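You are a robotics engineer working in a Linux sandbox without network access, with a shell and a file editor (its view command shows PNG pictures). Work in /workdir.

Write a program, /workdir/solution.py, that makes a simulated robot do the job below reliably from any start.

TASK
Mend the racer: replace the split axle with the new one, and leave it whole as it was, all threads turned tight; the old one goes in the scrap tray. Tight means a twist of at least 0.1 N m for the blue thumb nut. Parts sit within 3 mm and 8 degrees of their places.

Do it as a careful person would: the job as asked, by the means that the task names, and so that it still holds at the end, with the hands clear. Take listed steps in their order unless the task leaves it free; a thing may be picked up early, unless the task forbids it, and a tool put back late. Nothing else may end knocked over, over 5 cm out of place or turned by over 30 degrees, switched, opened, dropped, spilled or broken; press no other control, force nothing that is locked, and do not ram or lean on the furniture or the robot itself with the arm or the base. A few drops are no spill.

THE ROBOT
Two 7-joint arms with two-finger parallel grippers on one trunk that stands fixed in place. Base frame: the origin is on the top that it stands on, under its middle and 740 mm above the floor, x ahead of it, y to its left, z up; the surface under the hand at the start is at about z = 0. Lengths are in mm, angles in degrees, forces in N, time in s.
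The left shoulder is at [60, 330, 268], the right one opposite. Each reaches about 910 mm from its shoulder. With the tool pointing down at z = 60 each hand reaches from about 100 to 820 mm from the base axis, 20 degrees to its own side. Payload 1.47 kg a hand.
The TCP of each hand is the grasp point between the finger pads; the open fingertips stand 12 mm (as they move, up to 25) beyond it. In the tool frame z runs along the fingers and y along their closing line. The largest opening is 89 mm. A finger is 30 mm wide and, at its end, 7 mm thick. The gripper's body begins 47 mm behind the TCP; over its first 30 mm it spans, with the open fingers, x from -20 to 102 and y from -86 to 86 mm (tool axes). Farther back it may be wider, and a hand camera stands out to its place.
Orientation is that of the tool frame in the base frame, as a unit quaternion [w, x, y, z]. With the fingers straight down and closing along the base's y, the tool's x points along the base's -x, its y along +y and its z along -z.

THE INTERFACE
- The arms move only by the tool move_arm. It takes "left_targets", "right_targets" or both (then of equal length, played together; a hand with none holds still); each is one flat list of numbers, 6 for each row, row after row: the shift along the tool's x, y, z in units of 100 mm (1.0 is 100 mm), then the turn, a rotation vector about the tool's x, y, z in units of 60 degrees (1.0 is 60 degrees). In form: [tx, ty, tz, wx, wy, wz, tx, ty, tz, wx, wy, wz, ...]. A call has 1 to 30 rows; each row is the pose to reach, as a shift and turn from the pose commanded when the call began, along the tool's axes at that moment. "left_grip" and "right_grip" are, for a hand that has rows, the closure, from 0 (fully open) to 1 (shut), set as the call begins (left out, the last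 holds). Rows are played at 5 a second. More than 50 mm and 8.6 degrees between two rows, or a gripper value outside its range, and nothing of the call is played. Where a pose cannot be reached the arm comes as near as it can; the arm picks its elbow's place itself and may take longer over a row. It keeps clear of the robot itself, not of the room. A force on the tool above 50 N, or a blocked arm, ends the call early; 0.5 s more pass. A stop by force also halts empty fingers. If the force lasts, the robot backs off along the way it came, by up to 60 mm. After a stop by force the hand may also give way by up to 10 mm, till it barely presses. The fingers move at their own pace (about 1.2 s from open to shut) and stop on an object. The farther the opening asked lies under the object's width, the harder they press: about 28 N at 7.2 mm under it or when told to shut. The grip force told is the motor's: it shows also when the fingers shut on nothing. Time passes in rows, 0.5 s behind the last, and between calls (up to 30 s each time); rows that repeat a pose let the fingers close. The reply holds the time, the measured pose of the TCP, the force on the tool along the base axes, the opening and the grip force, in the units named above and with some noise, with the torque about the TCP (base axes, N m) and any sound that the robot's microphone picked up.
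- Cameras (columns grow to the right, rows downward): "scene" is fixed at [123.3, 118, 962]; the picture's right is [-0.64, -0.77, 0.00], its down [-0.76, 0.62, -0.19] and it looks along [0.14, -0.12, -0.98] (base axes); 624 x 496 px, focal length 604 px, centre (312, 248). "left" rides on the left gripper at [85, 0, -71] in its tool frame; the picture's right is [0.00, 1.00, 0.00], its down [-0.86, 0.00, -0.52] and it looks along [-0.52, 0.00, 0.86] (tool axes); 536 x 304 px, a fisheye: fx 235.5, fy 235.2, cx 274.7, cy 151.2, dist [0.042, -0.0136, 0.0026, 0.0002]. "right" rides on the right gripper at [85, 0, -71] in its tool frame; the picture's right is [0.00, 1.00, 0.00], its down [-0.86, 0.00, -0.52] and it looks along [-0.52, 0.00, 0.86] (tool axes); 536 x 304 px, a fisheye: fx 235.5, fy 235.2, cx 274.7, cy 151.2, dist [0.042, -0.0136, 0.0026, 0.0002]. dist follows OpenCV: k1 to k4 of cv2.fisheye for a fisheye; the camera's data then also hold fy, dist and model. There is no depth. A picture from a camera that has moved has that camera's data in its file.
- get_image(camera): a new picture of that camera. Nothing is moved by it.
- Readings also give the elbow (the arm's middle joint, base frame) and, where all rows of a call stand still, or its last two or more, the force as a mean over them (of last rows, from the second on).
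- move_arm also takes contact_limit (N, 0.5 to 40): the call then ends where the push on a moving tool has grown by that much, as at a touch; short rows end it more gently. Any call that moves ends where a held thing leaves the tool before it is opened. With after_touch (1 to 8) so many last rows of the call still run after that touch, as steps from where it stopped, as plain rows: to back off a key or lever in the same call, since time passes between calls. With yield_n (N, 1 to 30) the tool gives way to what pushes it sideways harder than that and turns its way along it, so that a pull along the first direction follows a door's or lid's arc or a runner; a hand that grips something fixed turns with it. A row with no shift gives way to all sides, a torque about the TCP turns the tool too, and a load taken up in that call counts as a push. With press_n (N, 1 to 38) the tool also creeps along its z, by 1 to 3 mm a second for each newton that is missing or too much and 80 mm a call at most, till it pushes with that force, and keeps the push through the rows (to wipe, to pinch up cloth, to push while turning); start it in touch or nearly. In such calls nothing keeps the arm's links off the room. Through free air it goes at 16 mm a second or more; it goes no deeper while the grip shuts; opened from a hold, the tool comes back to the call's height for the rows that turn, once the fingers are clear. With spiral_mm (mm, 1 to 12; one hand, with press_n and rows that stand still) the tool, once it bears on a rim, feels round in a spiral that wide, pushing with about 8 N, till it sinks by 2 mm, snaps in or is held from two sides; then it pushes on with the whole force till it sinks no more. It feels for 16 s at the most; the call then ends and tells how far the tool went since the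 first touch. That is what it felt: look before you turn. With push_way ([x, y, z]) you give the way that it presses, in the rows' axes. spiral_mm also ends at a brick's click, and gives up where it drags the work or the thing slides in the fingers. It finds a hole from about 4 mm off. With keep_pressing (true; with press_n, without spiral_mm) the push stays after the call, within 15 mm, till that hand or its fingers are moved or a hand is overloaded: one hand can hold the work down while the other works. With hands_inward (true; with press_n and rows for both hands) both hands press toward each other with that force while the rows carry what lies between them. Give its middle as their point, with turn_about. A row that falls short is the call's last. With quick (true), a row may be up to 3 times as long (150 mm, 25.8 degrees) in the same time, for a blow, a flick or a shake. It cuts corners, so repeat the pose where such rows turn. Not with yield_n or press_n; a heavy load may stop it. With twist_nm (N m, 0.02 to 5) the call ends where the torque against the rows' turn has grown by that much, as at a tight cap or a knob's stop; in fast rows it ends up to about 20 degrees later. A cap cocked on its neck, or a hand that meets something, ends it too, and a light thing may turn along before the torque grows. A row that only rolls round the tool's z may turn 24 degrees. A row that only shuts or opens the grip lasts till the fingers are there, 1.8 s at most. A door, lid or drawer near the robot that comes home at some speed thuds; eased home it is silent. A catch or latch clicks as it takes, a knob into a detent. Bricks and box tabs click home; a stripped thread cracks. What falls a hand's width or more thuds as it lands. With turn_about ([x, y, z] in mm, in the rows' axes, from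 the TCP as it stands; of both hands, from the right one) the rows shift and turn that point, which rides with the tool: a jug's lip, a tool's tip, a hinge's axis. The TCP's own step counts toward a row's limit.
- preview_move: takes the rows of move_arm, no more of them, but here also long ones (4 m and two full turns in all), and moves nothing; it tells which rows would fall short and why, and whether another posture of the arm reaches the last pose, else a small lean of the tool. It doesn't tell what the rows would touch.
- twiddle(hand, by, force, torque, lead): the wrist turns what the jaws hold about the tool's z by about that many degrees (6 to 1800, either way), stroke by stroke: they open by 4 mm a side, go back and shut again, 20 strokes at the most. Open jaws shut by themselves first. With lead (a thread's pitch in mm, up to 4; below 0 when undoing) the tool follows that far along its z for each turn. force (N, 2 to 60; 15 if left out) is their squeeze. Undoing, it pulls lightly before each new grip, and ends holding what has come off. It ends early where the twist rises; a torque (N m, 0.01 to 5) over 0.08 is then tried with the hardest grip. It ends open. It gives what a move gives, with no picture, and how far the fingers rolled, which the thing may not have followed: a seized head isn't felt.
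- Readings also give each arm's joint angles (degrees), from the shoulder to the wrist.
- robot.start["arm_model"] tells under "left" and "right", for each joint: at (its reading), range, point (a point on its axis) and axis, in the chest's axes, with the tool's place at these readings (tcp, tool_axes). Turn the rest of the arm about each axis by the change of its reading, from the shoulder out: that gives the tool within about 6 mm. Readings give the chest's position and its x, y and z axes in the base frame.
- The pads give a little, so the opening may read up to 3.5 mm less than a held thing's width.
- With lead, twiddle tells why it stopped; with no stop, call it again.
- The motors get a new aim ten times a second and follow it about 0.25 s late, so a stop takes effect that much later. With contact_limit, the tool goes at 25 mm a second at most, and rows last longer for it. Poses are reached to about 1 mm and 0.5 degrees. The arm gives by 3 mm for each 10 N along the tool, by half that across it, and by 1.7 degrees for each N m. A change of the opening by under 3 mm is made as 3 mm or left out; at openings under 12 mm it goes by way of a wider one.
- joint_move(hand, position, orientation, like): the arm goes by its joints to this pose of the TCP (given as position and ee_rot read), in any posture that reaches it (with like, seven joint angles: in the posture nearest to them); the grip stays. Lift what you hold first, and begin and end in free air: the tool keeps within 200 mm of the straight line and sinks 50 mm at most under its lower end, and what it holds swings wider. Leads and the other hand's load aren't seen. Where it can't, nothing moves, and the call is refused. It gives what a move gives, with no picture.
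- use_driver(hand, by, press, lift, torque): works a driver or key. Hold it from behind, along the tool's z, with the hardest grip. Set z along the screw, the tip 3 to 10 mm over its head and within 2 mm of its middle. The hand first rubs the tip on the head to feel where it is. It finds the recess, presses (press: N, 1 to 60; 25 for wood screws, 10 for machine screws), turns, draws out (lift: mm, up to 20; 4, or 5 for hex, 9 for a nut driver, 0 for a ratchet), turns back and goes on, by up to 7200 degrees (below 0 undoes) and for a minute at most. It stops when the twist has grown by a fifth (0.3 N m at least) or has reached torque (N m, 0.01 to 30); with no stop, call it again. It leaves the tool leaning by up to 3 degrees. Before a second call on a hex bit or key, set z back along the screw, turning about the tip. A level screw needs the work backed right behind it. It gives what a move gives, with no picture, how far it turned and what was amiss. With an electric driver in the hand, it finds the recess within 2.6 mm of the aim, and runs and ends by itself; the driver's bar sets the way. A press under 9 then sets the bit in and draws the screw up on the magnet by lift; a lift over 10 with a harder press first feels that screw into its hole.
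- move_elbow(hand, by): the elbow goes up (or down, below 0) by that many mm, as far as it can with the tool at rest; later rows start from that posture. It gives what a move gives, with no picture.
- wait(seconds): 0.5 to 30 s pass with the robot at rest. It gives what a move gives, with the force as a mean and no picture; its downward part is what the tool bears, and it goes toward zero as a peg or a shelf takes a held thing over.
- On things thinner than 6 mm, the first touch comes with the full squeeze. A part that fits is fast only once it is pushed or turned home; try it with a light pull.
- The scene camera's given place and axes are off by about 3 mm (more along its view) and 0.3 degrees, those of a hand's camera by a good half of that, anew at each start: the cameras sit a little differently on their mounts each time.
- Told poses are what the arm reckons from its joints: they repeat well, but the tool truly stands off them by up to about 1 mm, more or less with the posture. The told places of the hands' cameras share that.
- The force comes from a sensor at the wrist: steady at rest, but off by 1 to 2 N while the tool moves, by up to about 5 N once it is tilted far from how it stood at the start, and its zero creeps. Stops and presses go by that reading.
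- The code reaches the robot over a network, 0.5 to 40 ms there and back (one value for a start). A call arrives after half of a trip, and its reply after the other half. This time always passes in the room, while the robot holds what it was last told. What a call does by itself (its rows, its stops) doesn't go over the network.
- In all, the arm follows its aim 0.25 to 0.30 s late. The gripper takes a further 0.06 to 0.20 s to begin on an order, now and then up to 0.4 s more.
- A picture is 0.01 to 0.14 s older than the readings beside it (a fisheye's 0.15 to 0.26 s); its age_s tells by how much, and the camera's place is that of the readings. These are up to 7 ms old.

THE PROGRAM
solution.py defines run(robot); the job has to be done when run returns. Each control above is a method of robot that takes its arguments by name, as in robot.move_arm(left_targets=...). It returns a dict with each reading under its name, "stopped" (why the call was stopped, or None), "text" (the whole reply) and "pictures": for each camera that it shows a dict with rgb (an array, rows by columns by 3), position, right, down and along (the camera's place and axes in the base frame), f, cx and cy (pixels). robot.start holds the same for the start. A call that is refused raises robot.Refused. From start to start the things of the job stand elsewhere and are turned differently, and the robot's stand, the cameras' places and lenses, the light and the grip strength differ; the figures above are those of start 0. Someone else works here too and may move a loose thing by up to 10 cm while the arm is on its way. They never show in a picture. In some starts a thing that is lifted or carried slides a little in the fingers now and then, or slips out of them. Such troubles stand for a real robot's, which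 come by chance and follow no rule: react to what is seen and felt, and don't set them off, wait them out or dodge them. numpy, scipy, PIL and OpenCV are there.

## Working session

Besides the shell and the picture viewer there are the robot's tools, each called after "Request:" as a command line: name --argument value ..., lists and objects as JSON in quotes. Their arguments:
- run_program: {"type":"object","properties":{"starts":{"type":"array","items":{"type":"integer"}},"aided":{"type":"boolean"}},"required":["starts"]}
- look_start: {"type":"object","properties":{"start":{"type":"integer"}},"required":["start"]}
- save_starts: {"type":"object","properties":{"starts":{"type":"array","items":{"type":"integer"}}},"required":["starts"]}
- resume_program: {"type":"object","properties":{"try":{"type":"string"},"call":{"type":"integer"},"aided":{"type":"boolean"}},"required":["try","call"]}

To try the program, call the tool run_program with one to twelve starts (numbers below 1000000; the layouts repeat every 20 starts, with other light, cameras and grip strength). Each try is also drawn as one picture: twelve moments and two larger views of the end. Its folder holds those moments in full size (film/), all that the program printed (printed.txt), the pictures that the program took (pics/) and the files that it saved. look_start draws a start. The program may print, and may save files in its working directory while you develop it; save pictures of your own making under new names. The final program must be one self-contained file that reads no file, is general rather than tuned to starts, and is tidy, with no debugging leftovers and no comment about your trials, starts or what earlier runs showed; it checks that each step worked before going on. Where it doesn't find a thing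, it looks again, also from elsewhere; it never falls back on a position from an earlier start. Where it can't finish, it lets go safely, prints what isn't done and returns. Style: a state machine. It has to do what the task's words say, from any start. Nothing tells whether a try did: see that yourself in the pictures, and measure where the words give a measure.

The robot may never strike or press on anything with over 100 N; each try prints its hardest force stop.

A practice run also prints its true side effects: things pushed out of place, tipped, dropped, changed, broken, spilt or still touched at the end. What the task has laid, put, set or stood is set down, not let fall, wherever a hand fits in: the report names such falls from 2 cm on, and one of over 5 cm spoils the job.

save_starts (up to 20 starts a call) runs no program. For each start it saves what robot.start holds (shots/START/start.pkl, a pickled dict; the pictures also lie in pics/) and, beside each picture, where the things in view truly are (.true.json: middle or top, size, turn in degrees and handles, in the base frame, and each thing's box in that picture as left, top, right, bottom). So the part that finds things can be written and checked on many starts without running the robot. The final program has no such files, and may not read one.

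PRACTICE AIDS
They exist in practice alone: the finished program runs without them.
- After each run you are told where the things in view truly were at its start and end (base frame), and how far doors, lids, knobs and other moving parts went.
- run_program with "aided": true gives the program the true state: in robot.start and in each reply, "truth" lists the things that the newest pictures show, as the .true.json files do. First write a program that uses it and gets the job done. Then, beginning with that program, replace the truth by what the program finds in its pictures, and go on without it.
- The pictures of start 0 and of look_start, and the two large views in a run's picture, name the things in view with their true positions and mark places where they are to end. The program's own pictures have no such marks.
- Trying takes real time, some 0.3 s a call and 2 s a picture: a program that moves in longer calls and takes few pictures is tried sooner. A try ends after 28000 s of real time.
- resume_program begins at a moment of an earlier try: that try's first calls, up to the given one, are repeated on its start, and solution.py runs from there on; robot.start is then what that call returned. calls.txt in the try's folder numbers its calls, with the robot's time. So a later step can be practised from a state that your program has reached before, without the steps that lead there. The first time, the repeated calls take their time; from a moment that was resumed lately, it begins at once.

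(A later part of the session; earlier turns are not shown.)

```bash
cd /workdir; ls; wc -l src/*.py solution.py; cat src/g_job.py
```

```text
__pycache__
build.sh
dev
pics
runs
shots
solution.py
src
src_014
start0
    80 src/a_head.py
    78 src/b_solids.py
   119 src/c_parts.py
   198 src/d_vision.py
   155 src/e_search.py
   123 src/f_arm.py
   622 src/g_job.py
  1468 solution.py
  2843 total
# ------------------------------------------------------------------------------------------------ the job

HOVER = 115.0       # TCP height for a close look
ALOFT = 210.0       # for a look round a place
LOOKOUT = 300.0     # for a wide look
WRIST = 135.0       # a stroke turns the last joint between minus and plus this
THREAD = 7.0        # how far above its home a nut leaves the thread
TIGHT = 0.15        # N m, well over the twist asked for
OUTREACH = 430.0    # how far ahead the hand may go to look before it knows where the kit stands
ATTEMPTS = 10       # at each move of a part
IN_HAND = (1, 0.3, 3, 0.3, 4, 0.3)      # spreads of a held part's slide; the pads leave it three ways to go
ON_RACER = (2, 2, 4, 2, 2, 2)           # spreads of a part about its home
ODDMENTS = [('hidden', box((-1000, 1000), (-1000, 1000), (0, 36)))]     # what may lie about unseen
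PECKS = [(0, 0)] + [(r * np.cos(a), r * np.sin(a)) for r, n in ((1.4, 6), (2.8, 10)) for a in np.arange(n) * 2 * np.pi / n]


def righting(in_hand, share=1.0):
    """The way down in the tool frame that sets a held part most nearly upright, as far as the hand can lean."""
    x, y, z = -in_hand[:3, 2]
    pitch = np.clip(np.arctan2(-x, z), *np.radians((-25, 82))) * share * min(np.hypot(x, z) / 0.5, 1)
    roll = np.clip(np.arcsin(np.clip(y, -1, 1)), *np.radians((-40, 40))) * share
    return np.array([-np.sin(pitch) * np.cos(roll), np.sin(roll), np.cos(pitch) * np.cos(roll)])


def overhang(hand, points, down):
    """How much lower than the part the hand reaches with this way down; all in the tool frame."""
    return max(0, (hand @ down).max() - (points @ down).max())


def awkwardness(in_hand, down, fall):
    """The cost of letting a part go askew and from a height; from 60 degrees on it may not tip into lying flat."""
    askew = np.degrees(np.arccos(np.clip(-down @ in_hand[:3, 2], -1, 1)))
    return 3 * askew + 6 * np.clip(askew - 60, 0, 35) + 3 * fall


class Job:
    """The state machine. Each state is a method that returns the next one; Trouble leads to recover."""

    def __init__(self, robot):
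        self.robot = robot
        self.arm, self.idle_arm = Arm(robot, 'right'), Arm(robot, 'left')
        self.mount = inverse(self.arm.tool) @ told_camera(robot.start['pictures']['right'])
        self.nuts = [make_nut('front nut', (34, 0, 63)), make_nut('rear nut', (-44, 0, 68))]
        self.covers = self.nuts + [make_wing(), make_body()]        # in the order in which they come off
        self.old_axle, self.new_axle = make_axle('split axle', squeeze=10), make_axle('new axle', squeeze=6.5)
        self.new_axle.place = 'board'
        self.parts = self.covers + [self.old_axle, self.new_axle]
        self.racer, self.tray = Thing('racer', []), Thing('scrap tray', TRAY, period=180)
        self.wide_shots = []            # they show where the board is bare
        self.spots = {}                 # where the parts are laid aside
        self.loose_nuts = set()
        self.part = self.goal = None    # the move at hand: to 'board', 'tray' or 'racer'
        self.hold = None                # how the part is held
        self.in_hand = None             # its pose in the tool frame
        self.first_seen = None          # that pose as last fitted to a picture, with the fit's bias
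        self.unloaded = 0.0             # the force reading with nothing hanging on the hand
        self.failed_grips = []
        self.followed = []              # the sightings gone after since the last move was chosen
        self.attempts = Counter()
        self.troubles = 0               # since the last move was chosen

    def run(self):
        state = self.make_room
        while state:
            try:
                state = state()
            except (Trouble, self.robot.Refused) as trouble:
                print(f'{state.__name__}: {trouble}')
                self.troubles += 1
                state = None if state == self.give_up else self.recover if self.troubles < 5 else self.give_up

    # ---- what is where

    def place_racer(self, T):
        """Note the racer's pose, and with it its present shape and the poses of the parts on it."""
        mounted = [part for part in self.parts if part.place == 'racer']
        self.racer.shape = CHASSIS + [solid for part in mounted for solid in placed(part.home, part.shape)]
        self.racer.pose = T
        for part in mounted:
            part.pose = None if T is None else T @ part.home

    def solids_but(self, thing):
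        """All that is known to be on the table, other than the thing."""
        held = self.part if self.in_hand is not None else None
        rest = [part for part in self.parts if part not in (thing, held) and (thing, part.place) != (self.racer, 'racer')]
        solids = [solid for other in rest for solid in other.solids()] + ([] if thing is self.tray else self.tray.solids())
        return solids if thing is self.racer or self.racer.pose is None else solids + placed(self.racer.pose, CHASSIS + CRADLE)

    def obstacles(self, thing=None):
        """What the hand has to keep clear of, other than the thing."""
        return self.solids_but(thing) + ([] if self.racer.pose is None else placed(self.racer.pose, BACKDROP))

    def is_in_range(self, T):
        """Whether the hand may go to the place."""
        if np.linalg.norm(T[:2, 3] - self.arm.shoulder) > 720:
            return False
        if self.racer.pose is None:
            return T[0, 3] < OUTREACH
        return clearance(placed(T, NUT), placed(self.racer.pose, BACKDROP)) > 1

    def load(self):
        """The held part's solids in the tool frame."""
        return [] if self.in_hand is None else [('hidden', solid) for _, solid in placed(self.in_hand, self.part.shape)]

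    def is_home(self, part):
        """Whether the part sits in its place; a nut may stand anywhere on its stud."""
        home = self.racer.pose @ part.home
        if part in self.nuts:
            home = shifted(home, (0, 0, np.clip(part.pose[2, 3] - home[2, 3], 0, THREAD)))
        return part.is_near(part.pose, home, 2.5, 10 if part in self.nuts else 4)

    def height_on_stud(self, nut):
        return nut.pose[2, 3] - nut.home[2, 3]

    def free_spot(self, part):
        """The nearest place on the board with room for the part, and for the hand beside the whole racer."""
        plan = Plan(None, self.racer.pose[:3, 3], 400, BOARD, 3.0)
        bare = np.zeros((plan.size, plan.size), np.uint8)
        for plan.shot in self.wide_shots:
            bare[plan.view([plan.shot.maps['board'] * plan.shot.visible()])[..., 0] > 0.5] = 1
        bare = cv2.morphologyEx(bare, cv2.MORPH_CLOSE, np.ones((2, 2), np.uint8))
        taken = self.solids_but(part)
        for cover in self.covers:
            taken += placed(self.racer.pose @ cover.home, cover.shape)
            if cover is not part and cover in self.spots and self.old_axle.place == 'racer':
                taken += placed(self.spots[cover], cover.shape)
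        room = cv2.distanceTransform(plan.cover(bare, taken, 0), cv2.DIST_L2, 5) * plan.step
        footprint = plan.cover(np.zeros_like(bare), placed(part.lying(self.racer.pose), part.shape), 1)
        margin = int(part.radius / plan.step) + 1
        window = slice(plan.size // 2 - margin, plan.size // 2 + margin + 1)
        room = cv2.erode(room, footprint[window, window])[::2, ::2]
        places = plan.place(*np.indices(bare.shape))[::2, ::2][room > 15]
        costs = np.linalg.norm(places - part.pose[:3, 3], axis=1) - 20 * np.minimum(room[room > 15], 32)
        hand = placed(part.holds[0].tool, hand_shape(part.holds[0].open))
        for x, y, _ in places[np.argsort(costs)]:
            spot = flat(x, y, part.rest, heading(self.racer.pose))
            if np.linalg.norm(spot[:2, 3] - self.arm.shoulder) > 230 and clearance(placed(spot, hand), taken) > 3:
                return spot
        raise Trouble(f'there is no room for the {part.name}')

    # ---- seeing

    def look(self, *in_the_way):
        picture = self.robot.get_image(camera='right')['pictures']['right']
        return Shot(picture, self.arm.tool @ self.mount, placed(self.arm.tool, [*finger_shape(self.arm.opening), *in_the_way]))

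    def look_from(self, view):
        """Take a picture from the pose, or from as near to it as the arm and the things on the table allow."""
        view = shifted(view, UP * max(0, rise_over(placed(view, hand_shape(OPEN) + self.load()), self.obstacles() + ODDMENTS)))
        outward = np.r_[view[:2, 3] - self.arm.shoulder, 0]
        while self.arm.cramp(view):
            view = shifted(view, 5 * outward / np.linalg.norm(outward))
        self.travel(view, rest=2, opening=OPEN if self.in_hand is None else None)
        return self.look(*self.load())

    def look_at_scene(self):
        picture = self.robot.get_image(camera='scene')['pictures']['scene']
        return Shot(picture, told_camera(picture))

    def wide_looks(self):
        """Pictures of the table from one place after another."""
        yield self.wide_shots[-1] if self.wide_shots and not self.part else self.look_at_scene()
        for y in (-200, -400, 0, 200):
            yield self.look_from(upright(330, y, LOOKOUT, 180))
            yield self.look_at_scene()

    def sightings(self, thing):
        """Poses at which the thing may be: where it last was, then what the wide looks turn up."""
        if thing.pose is not None:
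            yield thing.pose
        for sure in (1.15, 0.8):
            for shot in self.wide_looks():
                for score, T in search(shot, thing, (250, -50), 450, self.solids_but(thing), self.is_in_range):
                    if score > sure and sum(thing is other and apart(T, U) < 20 for other, U in self.followed) < 2:
                        self.followed.append((thing, T))
                        yield T

    def glance(self, thing, T):
        """Measure a thing that lies flat near the pose from right above; tells whether it is there."""
        for _ in range(3):
            view = self.best_grip(thing, T)[0] if thing in self.parts else upright(*T[:3, 3], 180)
            shot = self.look_from(upright(*T[:2, 3], HOVER, heading(view)))
            fits = [fit([shot], thing.shape, T @ flat(0, 0, 0, yaw), thing.spread(PLANAR), self.solids_but(thing))
                    for yaw in (0, 90)]
            seen, agreement, _ = max(fits, key=lambda item: item[1])
            afloat = fit([shot], thing.shape, seen, thing.spread(AFLOAT), self.solids_but(thing), reaches=(5, 3, 2))[0]
            if agreement < (0.7 if thing in self.parts else 0.5) or thing in self.parts and abs(afloat[2, 3] - seen[2, 3]) > 3.5:
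                return False
            if apart(seen, T) < 8:
                thing.pose = seen
                return True
            T = seen
        return False

    def locate(self, part, T):
        """Measure a part that lies anyhow from three sides, first from high up; tells whether it is near the pose."""
        for height, half, least in ((ALOFT, 140, 0.35), (HOVER, 30 + part.radius / 2, 0.5)):
            centre = apply(T, middle(part.shape))
            view = upright(*centre[:2], height, 0)
            side = np.sign(self.arm.joints[6])
            rolls = [side * wrist - self.arm.wrist_at(view) for wrist in (110, 0, -110)]
            shots = [self.look_from(view @ flat(0, 0, 0, roll)) for roll in rolls]
            T, agreement = hunt(shots, part, centre, half, self.solids_but(part))
            if agreement < least:
                return False
            part.pose = T
        if part.axis is not None:
            part.pose = spun(T @ pose(turn=(180 * (T[2, 2] < 0), 0, 0)), part.axis, UP)
        return True

    def find(self, thing):
        """Have a close look at a loose thing, and search for it if it isn't where it was."""
        last = thing.pose
        if thing is self.tray or last is None:
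            found = any(self.glance(thing, T) for T in self.sightings(thing))
        elif thing.place and self.glance(thing, last):
            return
        else:
            found = any(self.locate(thing, T) for T in self.sightings(thing))
            if found and self.is_home(thing):
                thing.place = 'racer'
            elif not thing.is_near(thing.pose, last, 15, 8):
                thing.place = None
        if not found:
            raise Trouble(f'the {thing.name} is nowhere to be seen')

    def see_in_hand(self, guess):
        """The held part's pose in the tool frame as a new picture shows it, and how many pixels that is off the guess."""
        part, shot, guess = self.part, self.look(), self.arm.tool @ guess
        squashed = placed(np.diag([1, min(self.arm.opening / self.hold.width, 1), 1, 1]), part.shape)
        fits = [fit([shot], squashed, guess, part.spread(IN_HAND), self.solids_but(part), reaches=reaches)
                for reaches in ((4, 3, 2), (14, 8, 5, 3, 2))]
        T, agreement, _ = fits[int(fits[1][1] > fits[0][1] + 0.03)]
        if agreement < 0.35 or not self.arm.has(self.hold):
            raise Trouble(f'the {part.name} is not in the fingers as it should be')
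        before, after = (shot.pixels(apply(guessed, corners(part.shape))) for guessed in (guess, T))
        return inverse(self.arm.tool) @ T, np.linalg.norm(after - before, axis=1).mean()

    def follow_slide(self):
        """Take up whatever the held part has slid since it was last seen."""
        seen, pixels = self.see_in_hand(self.first_seen)
        if pixels > 1.3:
            self.in_hand = self.in_hand @ inverse(self.first_seen) @ seen
            self.first_seen = seen

    # ---- choosing how to take and to lay a part

    def easiest(self, options, others):
        """Of the options (cost, tool's pose, hold, ...), the best once lean, reach and room for the hand are counted."""
        def strain(tool):
            misses = sum(distance < 10 and angle < 12 for distance, angle in (gap(tool, T) for T in self.failed_grips))
            return 180 - tilt(tool) + 2 * self.arm.cramp(tool) + 0.1 * max(abs(self.arm.wrist_at(tool) + 30), 90) + 15 * misses

        best, least = None, np.inf
        for cost, tool, hold, *rest in sorted(((cost + strain(tool), tool, *rest) for cost, tool, *rest in options), key=lambda o: o[0]):
            if cost < least:
                room = clearance(placed(tool, hand_shape(hold.open)), others, 4.0)
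                cost += 5 * (4 - room) + 100 * (room < 0.1)
            if cost < least and not self.arm.reaches(tool):
                cost += 200
            if cost < least:
                best, least = (tool, hold, *rest), cost
        return best

    def best_grip(self, part, T):
        """The tool's pose, the hold and the part's pose in the tool frame, to take a loose part that lies at T."""
< truncated lines 288-326 >
...30 * (not as_planned), tipped, self.hold, T))
        tool, _, T = self.easiest(options, others)
        return tool, T

    def is_held_true(self):
        """Whether the part can be put into the racer as it is held."""
        return self.hold.width == self.part.holds[0].width and tilt(self.in_hand) > (177 if self.part in self.nuts else 170)

    # ---- moving

    def travel(self, target, **options):
        """Go up, across and down to the pose, just high enough to clear what lies under the way."""
        arm = self.arm
        load, others = hand_shape(arm.opening) + self.load(), self.obstacles() + ODDMENTS
        step = 30 if self.in_hand is None else 15
        if arm.is_contorted():
            arm.straighten()
        for _ in range(3):
            way = [at_height(arm.tool @ T, 0) for T in arm.path(target, 20, 15)]
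            level = max(target[2, 3], *(rise_over(placed(T, load), others) for T in way))
            if arm.tool[2, 3] > level - 3:
                break
            arm.go(at_height(arm.tool, level), step=step)
        if target[2, 3] < level - 2:
            arm.go(at_height(target, level), step=step)
        arm.go(target, step=step, **options)

    def comes_free(self, by):
        """Lift the part a little; if the racer hangs on it, lower it again."""
        self.arm.rise(by, step=3, rest=3)
        if self.arm.force[2] > self.unloaded - 1.8:
            return True
        self.arm.rise(-by, step=3)
        return False

    def turn_nut(self, angle, **options):
        """Turn the held nut clockwise, following its thread; tells whether nothing stopped that."""
        arm, nut = self.arm, self.part
        before = arm.joints[6]
        done = arm.roll(angle, angle * PITCH / 360, **options)
        height = self.height_on_stud(nut) - (arm.joints[6] - before) * PITCH / 360
        nut.pose = at_height(nut.pose, nut.home[2, 3] + np.clip(height, 0, THREAD))
        return done

    def regrip(self, wrist):
        """Let go of the nut, turn the wrist back and take it again."""
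        arm, nut = self.arm, self.part
        arm.fingers(self.hold.width + 9)
        arm.roll(wrist - arm.joints[6], arm.tool[2, 3] - (nut.pose @ self.hold.tool)[2, 3], rest=1)
        self.unloaded = arm.force[2]
        arm.fingers(self.hold.shut)
        self.in_hand = inverse(self.hold.tool)
        if not arm.has(self.hold):
            raise Trouble(f'the {nut.name} is no longer between the fingers')

    def tighten(self):
        """Turn the nut on in small steps; tells whether it got tight, or still runs free."""
        twists = []
        while len(twists) < 8 or max(twists[-8:]) > 0.05:
            if len(twists) > 40:
                raise Trouble(f'the {self.part.name} does not get tight')
            if self.arm.joints[6] > WRIST + 15:
                self.regrip(0)
            self.turn_nut(4, rest=2)
            twists.append(self.arm.twist)
            if sum(twist >= TIGHT for twist in twists) == 2 or twists[-1] > 1.4 * TIGHT:
                return True
        return False

    def let_go(self):
        """Open the fingers and draw the hand back along them."""
        arm = self.arm
        self.part.pose = arm.tool @ self.in_hand
        self.in_hand = None
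        arm.fingers(min(self.hold.width + 11, OPEN))
        arm.go(arm.tool @ pose((0, 0, -30 - (180 - tilt(arm.tool)))), step=15)

    def set_down(self, spot, place):
        """Bring the held part to the spot and lower it till it bears there; then let go."""
        arm, part = self.arm, self.part
        tool, spot = self.best_lay(spot)
        self.travel(shifted(tool, UP * 25))
        clear = arm.move(shifted(tool, UP * 7), step=4, contact_limit=4)
        touched = not clear or not arm.move(shifted(tool, UP * -12), step=1, contact_limit=3)
        if not arm.has(self.hold) or not touched or arm.tool[2, 3] > tool[2, 3] + 15:
            raise Trouble(f'the {part.name} did not come to rest where it should')
        self.let_go()
        if part.is_near(part.pose, spot, 20, 10):
            part.pose, part.place = at_height(part.lying(part.pose), spot[2, 3]), place
        else:
            part.pose = spot
            arm.go(at_height(arm.tool, ALOFT))

    # ---- states

    def make_room(self):
        """Park the left arm, and bring the right one into its working posture."""
        for arm in (self.idle_arm, self.arm):
            arm.go(at_height(arm.tool, max(arm.tool[2, 3], 360)), opening=OPEN)
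        self.idle_arm.move(upright(300, 480, 360, 180))
        self.arm.move(upright(330, -330, 380, 180))
        self.arm.straighten()
        return self.find_racer

    def find_racer(self):
        """Find the racer, and from four sides measure both its place and the camera's on the hand."""
        self.place_racer(None)
        for T in self.sightings(self.racer):
            shot = self.look_from(upright(*apply(T, (0, -40, 0))[:2], 220, heading(T) + 90))
            T, agreement, _ = fit([shot], self.racer.shape, T, others=self.solids_but(self.racer))
            if agreement < 0.5:
                continue
            self.place_racer(T)
            views = ((-5, 90), (-25, 0), (-5, -90), (15, -160))
            shots = [self.look_from(T @ upright(x, 0, HOVER, yaw)) for x, yaw in views] + [shot]
            T, agreement, change = fit(shots, self.racer.shape, T, others=self.solids_but(self.racer), calibrate=True)
            if agreement > 0.5:
                self.mount = self.mount @ change
                self.place_racer(T)
                self.wide_shots += shots
                return self.inspect if self.part else self.survey
            self.place_racer(None)
        raise Trouble('the racer is nowhere to be seen')

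    def survey(self):
        """Find the tray and the new axle, and choose where to lay the parts, the largest first."""
        self.find(self.tray)
        self.find(self.new_axle)
        self.wide_shots.append(self.look_at_scene())
        for part in reversed(self.covers):
            self.spots[part] = self.free_spot(part)
        return self.inspect

    def inspect(self):
        """Measure the racer anew, and see that each part on it is in its place."""
        T = self.racer.pose
        self.place_racer(T)
        shots = [self.look_from(T @ upright(x, 0, HOVER, yaw)) for x, yaw in ((-5, 90), (-40, 0))]
        T, agreement, _ = fit(shots, self.racer.shape, T, others=self.solids_but(self.racer))
        if agreement < 0.3:
            self.racer.pose = None
            raise Trouble('the racer is not where it was')
        self.place_racer(T)
        strays = [solid for part in self.parts if part.place is None for solid in part.solids()]
        for part in self.parts:
            if part.place == 'racer' and clearance(part.solids(), strays) >= 10:
                part.pose, agreement, _ = fit(shots, part.shape, part.pose, part.spread(ON_RACER), self.solids_but(part), reaches=(8, 5, 3, 2))
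                if agreement < 0.55 or not self.is_home(part):
                    part.place = None
                    self.find(part)
            if part in self.nuts and (part.place != 'racer' or self.height_on_stud(part) > 2.5):
                self.loose_nuts.add(part)
        return self.choose

    def choose(self):
        """Take off all that covers the lowest missing part, clear the split axle away, and then fit that part."""
        order = [self.new_axle] + self.covers[::-1]
        missing = [part for part in order if part.place != 'racer' or part in self.loose_nuts]
        above = order[order.index(missing[0]) + 1:] if missing else []
        moves = [(part, 'board') for part in above[::-1] if part.place != 'board']
        moves += [(self.old_axle, 'tray')] * (self.old_axle.place != 'tray') + [(part, 'racer') for part in missing]
        if not moves:
            return self.finish
        self.part, self.goal = moves[0]
        self.attempts[moves[0]] += 1
        self.troubles, self.followed = 0, []
        return self.grasp if self.attempts[moves[0]] <= ATTEMPTS else self.give_up

    def grasp(self):
        """Come down over the part, close the fingers, and see that they have it."""
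        arm, part = self.arm, self.part
        if part.place == 'racer':
            self.hold = part.holds[0]
            grip = flat(*part.pose[:3, 3], heading(self.racer.pose if part.axis else part.pose)) @ self.hold.tool
            in_hand = inverse(self.hold.tool)
        else:
            self.find(part)
            if part.place == 'racer':
                return self.inspect
            grip, self.hold, in_hand = self.best_grip(part, part.pose)
        self.failed_grips.append(grip)
        arm.fingers(self.hold.open)
        self.travel(grip @ pose((0, 0, -32)), rest=2)
        self.unloaded = arm.force[2]
        if arm.move(grip, step=5, contact_limit=5):
            arm.settle(grip)
        elif gap(arm.tool, grip)[0] < 4:
            in_hand = pose((0, 0, (inverse(arm.tool) @ grip)[2, 3])) @ in_hand
        else:
            raise Trouble(f'the fingers met something on their way to the {part.name}')
        arm.fingers(self.hold.shut)
        if not arm.has(self.hold):
            raise Trouble(f'the fingers missed the {part.name}')
        self.in_hand = in_hand
        if part in self.nuts and part.place == 'racer':
            return self.screw_down if self.goal == 'racer' else self.unscrew
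        return self.lift

    def unscrew(self):
        """Turn the nut off, stroke by stroke, till a light pull finds it free."""
        nut = self.part
        self.loose_nuts.add(nut)
        for _ in range(16):
            self.regrip(WRIST)
            if not self.turn_nut(-WRIST - self.arm.joints[6]):
                raise Trouble(f'turning the {nut.name} was stopped')
            if self.height_on_stud(nut) > THREAD - 0.7 and self.comes_free(3):
                return self.lift
        raise Trouble(f'the {nut.name} does not come off')

    def lift(self):
        """Lift the part clear of where it sat, and see how it lies in the fingers if it is to be fitted."""
        part = self.part
        fit_next = self.goal == 'racer' and self.is_held_true()
        if fit_next:
            self.first_seen, pixels = self.see_in_hand(self.in_hand)
            fit_next = pixels < 6
        if not self.comes_free(6):
            self.let_go()
            raise Trouble(f'the {part.name} sticks')
        self.failed_grips.clear()
        part.place = None
        self.place_racer(self.racer.pose)
        return self.seat if fit_next else self.scrap if self.goal == 'tray' else self.lay_aside

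    def lay_aside(self):
        """Set the part down on a free spot of the board."""
        part = self.part
        self.spots[part] = self.free_spot(part)
        self.set_down(self.spots[part], 'board')
        self.find(part)
        return self.inspect

    def scrap(self):
        """Set the split axle down in the tray."""
        self.find(self.tray)
        self.set_down(flat(*self.tray.pose[:2, 3], self.part.rest + 4, heading(self.tray.pose)), 'tray')
        self.find(self.part)
        return self.inspect

    def seat(self):
        """Lower the part into its place by touch, feeling round about if it catches."""
        arm, part = self.arm, self.part
        is_nut = part in self.nuts
        homes = [self.racer.pose @ part.home @ flat(0, 0, 0, yaw) for yaw in range(0, 360, part.period or 15)]
        home = min(homes, key=lambda T: abs(arm.wrist_at(T @ inverse(self.in_hand)) + WRIST * is_nut))
        self.travel(shifted(home @ inverse(self.in_hand), UP * (part.entry + 8)), rest=2)
        self.unloaded = arm.force[2]
        self.follow_slide()
        seated = shifted(home @ inverse(self.in_hand), UP * THREAD * is_nut)
        over = part.entry + 3 - THREAD * is_nut
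        for dx, dy in PECKS:
            arm.settle(shifted(seated, (dx, dy, over)))
            arm.move(shifted(seated, (dx, dy, -5)), step=1, contact_limit=part.push)
            if not arm.has(self.hold):
                raise Trouble(f'the {part.name} left the fingers')
            if arm.tool[2, 3] < seated[2, 3] + (2 if is_nut else 6) or not self.comes_free(4):
                part.place = 'racer'
                if is_nut:
                    part.pose = shifted(home, UP * THREAD)
                    return self.screw_down
                self.let_go()
                return self.inspect
            arm.go(at_height(arm.tool, seated[2, 3] + over), step=4)
        raise Trouble(f'the {part.name} does not go into its place')

    def screw_down(self):
        """Run the nut down till the twist rises, then tighten it."""
        arm, nut = self.arm, self.part
        for _ in range(24):
            if arm.joints[6] > WRIST - 30:
                self.regrip(-WRIST)
            runs_free = self.turn_nut(WRIST - arm.joints[6], rate=12, twist_nm=0.07) and arm.twist < 0.07
            if not runs_free and self.tighten():
                self.loose_nuts.discard(nut)
                self.let_go()
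                return self.inspect
        raise Trouble(f'the {nut.name} does not take on its thread')

    def recover(self):
        """Lay aside what the hand still carries; else get it free, and look for a part that it lost."""
        arm, part = self.arm, self.part
        arm.read(self.robot.wait(seconds=1.0))
        if self.in_hand is not None and part.place is None:
            part.pose = arm.tool @ self.in_hand
            if arm.has(self.hold):
                arm.straighten()
                return self.lay_aside
        self.in_hand = None
        arm.fingers(min(arm.opening + 20, OPEN))
        arm.move(arm.tool @ pose((0, 0, -30)), step=15)
        arm.straighten()
        if self.racer.pose is None:
            return self.make_room
        if part is None:
            return self.survey
        if part.place != 'racer':
            self.find(part)
        return self.inspect

    def finish(self):
        self.arm.rise(150, step=30)
        print('The racer has its new axle and is whole again, its nuts are tight, and the split axle is in the scrap tray.')

    def give_up(self):
        """Let go safely, and tell what is left undone."""
        undone = [f'the {part.name} is not on the racer' for part in [self.new_axle] + self.covers if part.place != 'racer']
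        undone += [f'the {nut.name} is not tight' for nut in self.loose_nuts]
        undone += ['the split axle is not in the scrap tray'] * (self.old_axle.place != 'tray')
        print('Not done:', '; '.join(undone) or 'the last check of the racer')
        if self.in_hand is not None and self.arm.has(self.hold) and self.part.place is None:
            self.arm.move(at_height(self.arm.tool, 20), step=2, contact_limit=3)
        self.arm.fingers(min(self.arm.opening + 15, OPEN))
        self.arm.move(at_height(self.arm.tool, 250))


def run(robot):
    Job(robot).run()
```

```bash
cd /workdir; sed -n 280,335p src/g_job.py; cat src/c_parts.py; cat dev/fake.py
```

```text
                        in_hand = spun(in_hand, 1, -UP)
                    down = righting(in_hand)
                    cost = awkwardness(in_hand, down, overhang(hand, apply(in_hand, points), down))
                    cost += 0.6 * np.degrees(np.arccos(down[2])) + too_low ** 2 + 20 * (hold.width != part.holds[0].width)
                    options.append((cost, tool, hold, in_hand))
        return self.easiest(options, self.obstacles(part) + placed(T, part.shape))

    def best_lay(self, spot):
        """The tool's pose that sets the held part on the spot, flat or else so that it tips over into lying flat."""
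        part, options, others = self.part, [], self.obstacles(self.part)
        points, centre = corners(part.shape), pose(middle(part.shape))
        hand = corners(hand_shape(self.hold.width))
        floor = apply(spot, points)[:, 2].min()
        for yaw in range(0, 360, 30):
            T = spot @ centre @ flat(0, 0, 0, yaw) @ inverse(centre)
            tool = T @ inverse(self.in_hand)
            as_planned = part.period == 0 or yaw % part.period == 0
            if not as_planned and clearance(placed(T, part.shape), others) < 10:
                continue
            for share in (1, 0.9, 0.8, 0.65, 0.5):
                down = righting(self.in_hand, share)
                tip = pose(turn=Rotation.align_vectors([-UP], [tool[:3, :3] @ down])[0].as_rotvec(degrees=True))
                pivot = pose(min(apply(T, points), key=lambda point: tip[2, :3] @ point))
                fall = overhang(hand, apply(self.in_hand, points), down)
                tipped = shifted(pivot @ tip @ inverse(pivot) @ tool, UP * (floor + fall - pivot[2, 3]))
                options.append((awkwardness(self.in_hand, down, fall) + 30 * (not as_planned), tipped, self.hold, T))
        tool, _, T = self.easiest(options, others)
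        return tool, T

    def is_held_true(self):
        """Whether the part can be put into the racer as it is held."""
        return self.hold.width == self.part.holds[0].width and tilt(self.in_hand) > (177 if self.part in self.nuts else 170)

    # ---- moving

    def travel(self, target, **options):
        """Go up, across and down to the pose, just high enough to clear what lies under the way."""
        arm = self.arm
        load, others = hand_shape(arm.opening) + self.load(), self.obstacles() + ODDMENTS
        step = 30 if self.in_hand is None else 15
        if arm.is_contorted():
            arm.straighten()
        for _ in range(3):
            way = [at_height(arm.tool @ T, 0) for T in arm.path(target, 20, 15)]
            level = max(target[2, 3], *(rise_over(placed(T, load), others) for T in way))
            if arm.tool[2, 3] > level - 3:
                break
            arm.go(at_height(arm.tool, level), step=step)
        if target[2, 3] < level - 2:
            arm.go(at_height(target, level), step=step)
        arm.go(target, step=step, **options)

    def comes_free(self, by):
        """Lift the part a little; if the racer hangs on it, lower it again."""
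        self.arm.rise(by, step=3, rest=3)
        if self.arm.force[2] > self.unloaded - 1.8:
# ---------------------------------------------------------------------------------------------- the kit
# Body, wing and chassis are drawn as they stand in the racer, whose origin is on the table under its middle.

BOARD = 8.0     # top of the repair board
PITCH = 1.25    # of the studs' thread
OPEN = 89.0     # the fingers' largest opening


def axle_shape(inner, outer):
    tyre = roller([(15.4, inner), (17.8, inner + 2), (17.8, outer - 2), (15.4, outer)])
    return [('white', roller([(1.8, -inner), (1.8, inner)])), *both_sides('dark', tyre),
            *both_sides('yellow', roller([(12, outer - 1), (12, outer + 0.2)]))]


NUT = [('blue', lathe([(12.6, -7), (12.6, 7)]))]
AXLE = axle_shape(20.2, 37.7)
BODY = [('white', box((96, 112.3), (-26.8, 26.8), (38, 41))),
        ('green', prism([(50, 38), (103.4, 39), (103.4, 41.6), (50, 56)], (-13, 13))),
        ('green', box((-85, 50.4), (-17.2, 17.2), (38, 56))),
        *both_sides('green', prism([(-37.7, 38), (25.8, 38), (25.8, 50.8), (-10, 50.8), (-37.7, 44.4)], (17, 27))),
        *both_sides('green', box((-85, -34.4), (13, 17.2), (56, 59.5))),
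        ('dark', lathe([(12.5, 56), (12.5, 57)], -4)),
        ('red', lathe([(7.2, 57.3), (8.3, 61.5), (7.2, 65.6), (4.8, 68.3), (1.4, 69.7)], -4))]
WING = [('white', box((-77, -31.1), (-11.8, 11.8), (56, 60.5))),
        ('white', box((-77.4, -69.8), (-11.8, 11.8), (56, 63.7))),
        ('white', box((-99.7, -76.2), (-25, 25), (60.1, 63))),
        *both_sides('red', box((-101.5, -74.5), (25, 28.1), (54.1, 69)))]
CHASSIS = [('dark', box((-85, 85), (-18, 18), (18, 24))),
           *both_sides('dark', box((-84.5, 84.5), (12.7, 18), (18, 37))),
           ('dark', lathe([(4, 22), (4, 64), (2, 66)], 34)),
           ('dark', lathe([(4, 22), (4, 69), (2, 71)], -44)),
           *placed(pose((58.4, 0, 28.5)), axle_shape(19.8, 31.8)),
           *both_sides('hidden', box((-35, 35), (18, 28), (8, 25)))]
CRADLE = [('white', box((x - 2.5, x + 2.5), (-48, 28), (8, 16))) for x in (-201.5, -168.5)]
BACKDROP = [('hidden', box((-340, 340), (-900, -near), (0, top)))       # the room of the leaflet, which leans behind the board
            for near, top in ((190, 60), (226, 120), (262, 190), (305, 268))]
TRAY = [('red', box((-59, 59), (-64, 64), (8, 12))),
        *both_sides('red', box((-59, 59), (61, 64), (8, 38))),
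        ('red', box((56, 59), (-64, 64), (8, 38))), ('red', box((-59, -56), (-64, 64), (8, 38)))]


class Thing:
    """Something on the table: its shape about its own origin, and where it was last seen."""

    def __init__(self, name, shape, period=360, axis=None):
        self.name, self.shape = name, shape
        self.period = period    # the turn about the upright after which it looks the same (0: any)
        self.axis = axis        # the one of its axes about which it is round
        self.rest = 0.0         # height of its origin when it lies on the board
        self.pose = None

    @property
    def radius(self):
        return np.linalg.norm(corners(self.shape)[:, :2], axis=1).max()

    def solids(self):
        return [] if self.pose is None else placed(self.pose, self.shape)

    def lying(self, T):
        """The thing flat on the board, under the pose."""
        return flat(*T[:2, 3], self.rest, heading(T))

    def spread(self, spreads):
        """The spreads of shift and turn, without the turn that leaves a round thing as it is."""
        return np.array(spreads) * [1, 1, 1, *(axis != self.axis for axis in range(3))]

    def is_near(self, A, B, distance, angle):
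        """Whether the thing lies much the same at two poses."""
        shift, turn = gap(A, B)
        if self.axis is not None:
            turn = np.degrees(np.arccos(min(abs(A[:3, self.axis] @ B[:3, self.axis]), 1)))
        return shift < distance and turn < angle


class Hold:
    """A way to hold a part: the fingers close along the frame's y, and the TCP stands at a depth over its origin."""

    def __init__(self, width, depth, shift=(0, 0, 0), turn=(0, 0, 0), squeeze=10):
        self.width = width                              # between the pads
        self.open = min(width + 17, OPEN)               # the opening to come down with
        self.shut = width - squeeze                     # the opening asked for to hold it
        self.frame = pose(shift, turn)
        self.tool = pose((0, 0, depth), (180, 0, 0))


class Part(Thing):
    """A part of the racer. The first of its holds is the one by which it is taken out and put in."""

    def __init__(self, name, shape, home, holds, entry, push=3, **symmetry):
        super().__init__(name, shape, **symmetry)
        self.home = pose(home)      # its pose in the racer
        self.holds = holds
        self.entry = entry          # how far above its home it first meets the racer
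        self.push = push            # the force that it may take to seat it
        self.rest = BOARD - corners(shape)[:, 2].min()
        self.place = 'racer'        # or 'board' or 'tray' where it was set down; None in the hand or astray


def make_nut(name, home):
    holds = [Hold(25.3, 20.8, turn=(0, 0, yaw)) for yaw in range(0, 180, 30)]
    return Part(name, NUT, home, holds, entry=10, period=0, axis=2)


def make_axle(name, squeeze):
    holds = [Hold(75.4, 10, squeeze=squeeze)] + [Hold(35.6, 17, (0, y, 0), (0, 0, 90)) for y in (-29, 29)]
    return Part(name, AXLE, (-62, 0, 28.5), holds, entry=13, push=8, period=180, axis=1)


def make_body():
    holds = [Hold(53.8, 16), Hold(18, 28, (35, 0, 1), (90, 0, 0)), Hold(16.6, 21.5, (1, 0, 15.5))]     # pods, deck, helmet
    return Part('body', placed(pose((5, 0, -46)), BODY), (-5, 0, 46), holds, entry=32)


def make_wing():
    holds = [Hold(56.2, 16.5), Hold(23.6, 22, (36, 0, -3.5))]       # end plates, tongue, and one end plate alone
    holds += [Hold(15, 17, (0, y, -0.5), (90, 0, 0)) for y in (-26, 26)]
    return Part('wing', placed(pose((88, 0, -62)), WING), (-88, 0, 62), holds, entry=15)


# offline: which grip and lay does the planner choose for a part lying at a given pose?
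import numpy as np, time
src = ''.join(open(f'/workdir/src/{f}.py').read() for f in ('a_head','b_solids','c_parts','d_vision','e_search','f_arm','g_job')); exec(src)
start = __import__('pickle').load(open('/workdir/shots/3/start.pkl', 'rb'))
class R:
    start = start
    def preview_move(self, **k): return {}
j = Job(R()); j.place_racer(flat(280, -130, 0, 90)); j.arm.tool = upright(350, -200, 115, 90); j.arm.joints = [40,-20,0,160,0,45,-45]
P = {p.name: p for p in j.parts}
def test(name, T, off):
    for p in j.parts: p.place = 'racer'
    for n in off + ['new axle']: P[n].place = 'board'; P[n].pose = None
    j.place_racer(j.racer.pose); p = j.part = P[name]; j.in_hand = None
    T = shifted(T, UP * (8 - corners(placed(T, p.shape))[:, 2].min())); p.pose = T; p.place = None
    t = time.time(); g, j.hold, j.in_hand = j.best_grip(p, T)
    room = clearance(placed(g, hand_shape(j.hold.open)), j.obstacles(p) + p.solids())
    tool, U = j.best_lay(flat(385, -300, p.rest, 90))
    print(f'{name} t{tilt(T):.0f}: hold {j.hold.width} lean {180 - tilt(g):.0f} z{g[2,3]:.0f} room {room:.1f} | lay lean {180 - tilt(tool):.0f} z{tool[2,3]:.0f} askew {tilt(tool @ j.in_hand):.0f} nose-up {(tool @ j.in_hand)[2,0]:.2f} yaw {heading(U):.0f} {time.time() - t:.1f}s')
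top = ['front nut', 'rear nut', 'wing']
for yaw in (90, -90, 0): test('wing', flat(385, -230, 0, yaw) @ pose(turn=(180, 0, 0)), top)
test('wing', flat(385, -230, 0, 90) @ pose(turn=(180, 0, 0)) @ pose(turn=(0, -12, 0)), top)
test('wing', flat(385, -230, 0, 90) @ pose(turn=(90, 0, 0)), top)
test('wing', flat(385, -230, 0, 90) @ pose(turn=(0, -90, 0)), top)
test('wing', flat(350, -200, 0, 90), top)
test('body', flat(339, -130, 0, 88), top + ['body'])
test('body', flat(380, -130, 0, 88), top + ['body'])
test('body', flat(380, -130, 0, 88) @ pose(turn=(90, 0, 0)), top + ['body'])
test('body', flat(380, -130, 0, 88) @ pose(turn=(150, 0, 0)), top + ['body'])
test('rear nut', flat(380, -130, 0, 88) @ pose(turn=(90, 0, 0)), top[:2])
test('rear nut', flat(430, -130, 0, 88), top[:2])
test('rear nut', flat(325, -130, 0, 88), top[:2])
test('new axle', flat(380, -330, 0, 88) @ pose(turn=(90, 0, 0)), top)
test('new axle', flat(290, -315, 0, 90), top)
test('new axle', flat(220, -295, 0, 176), top)
```

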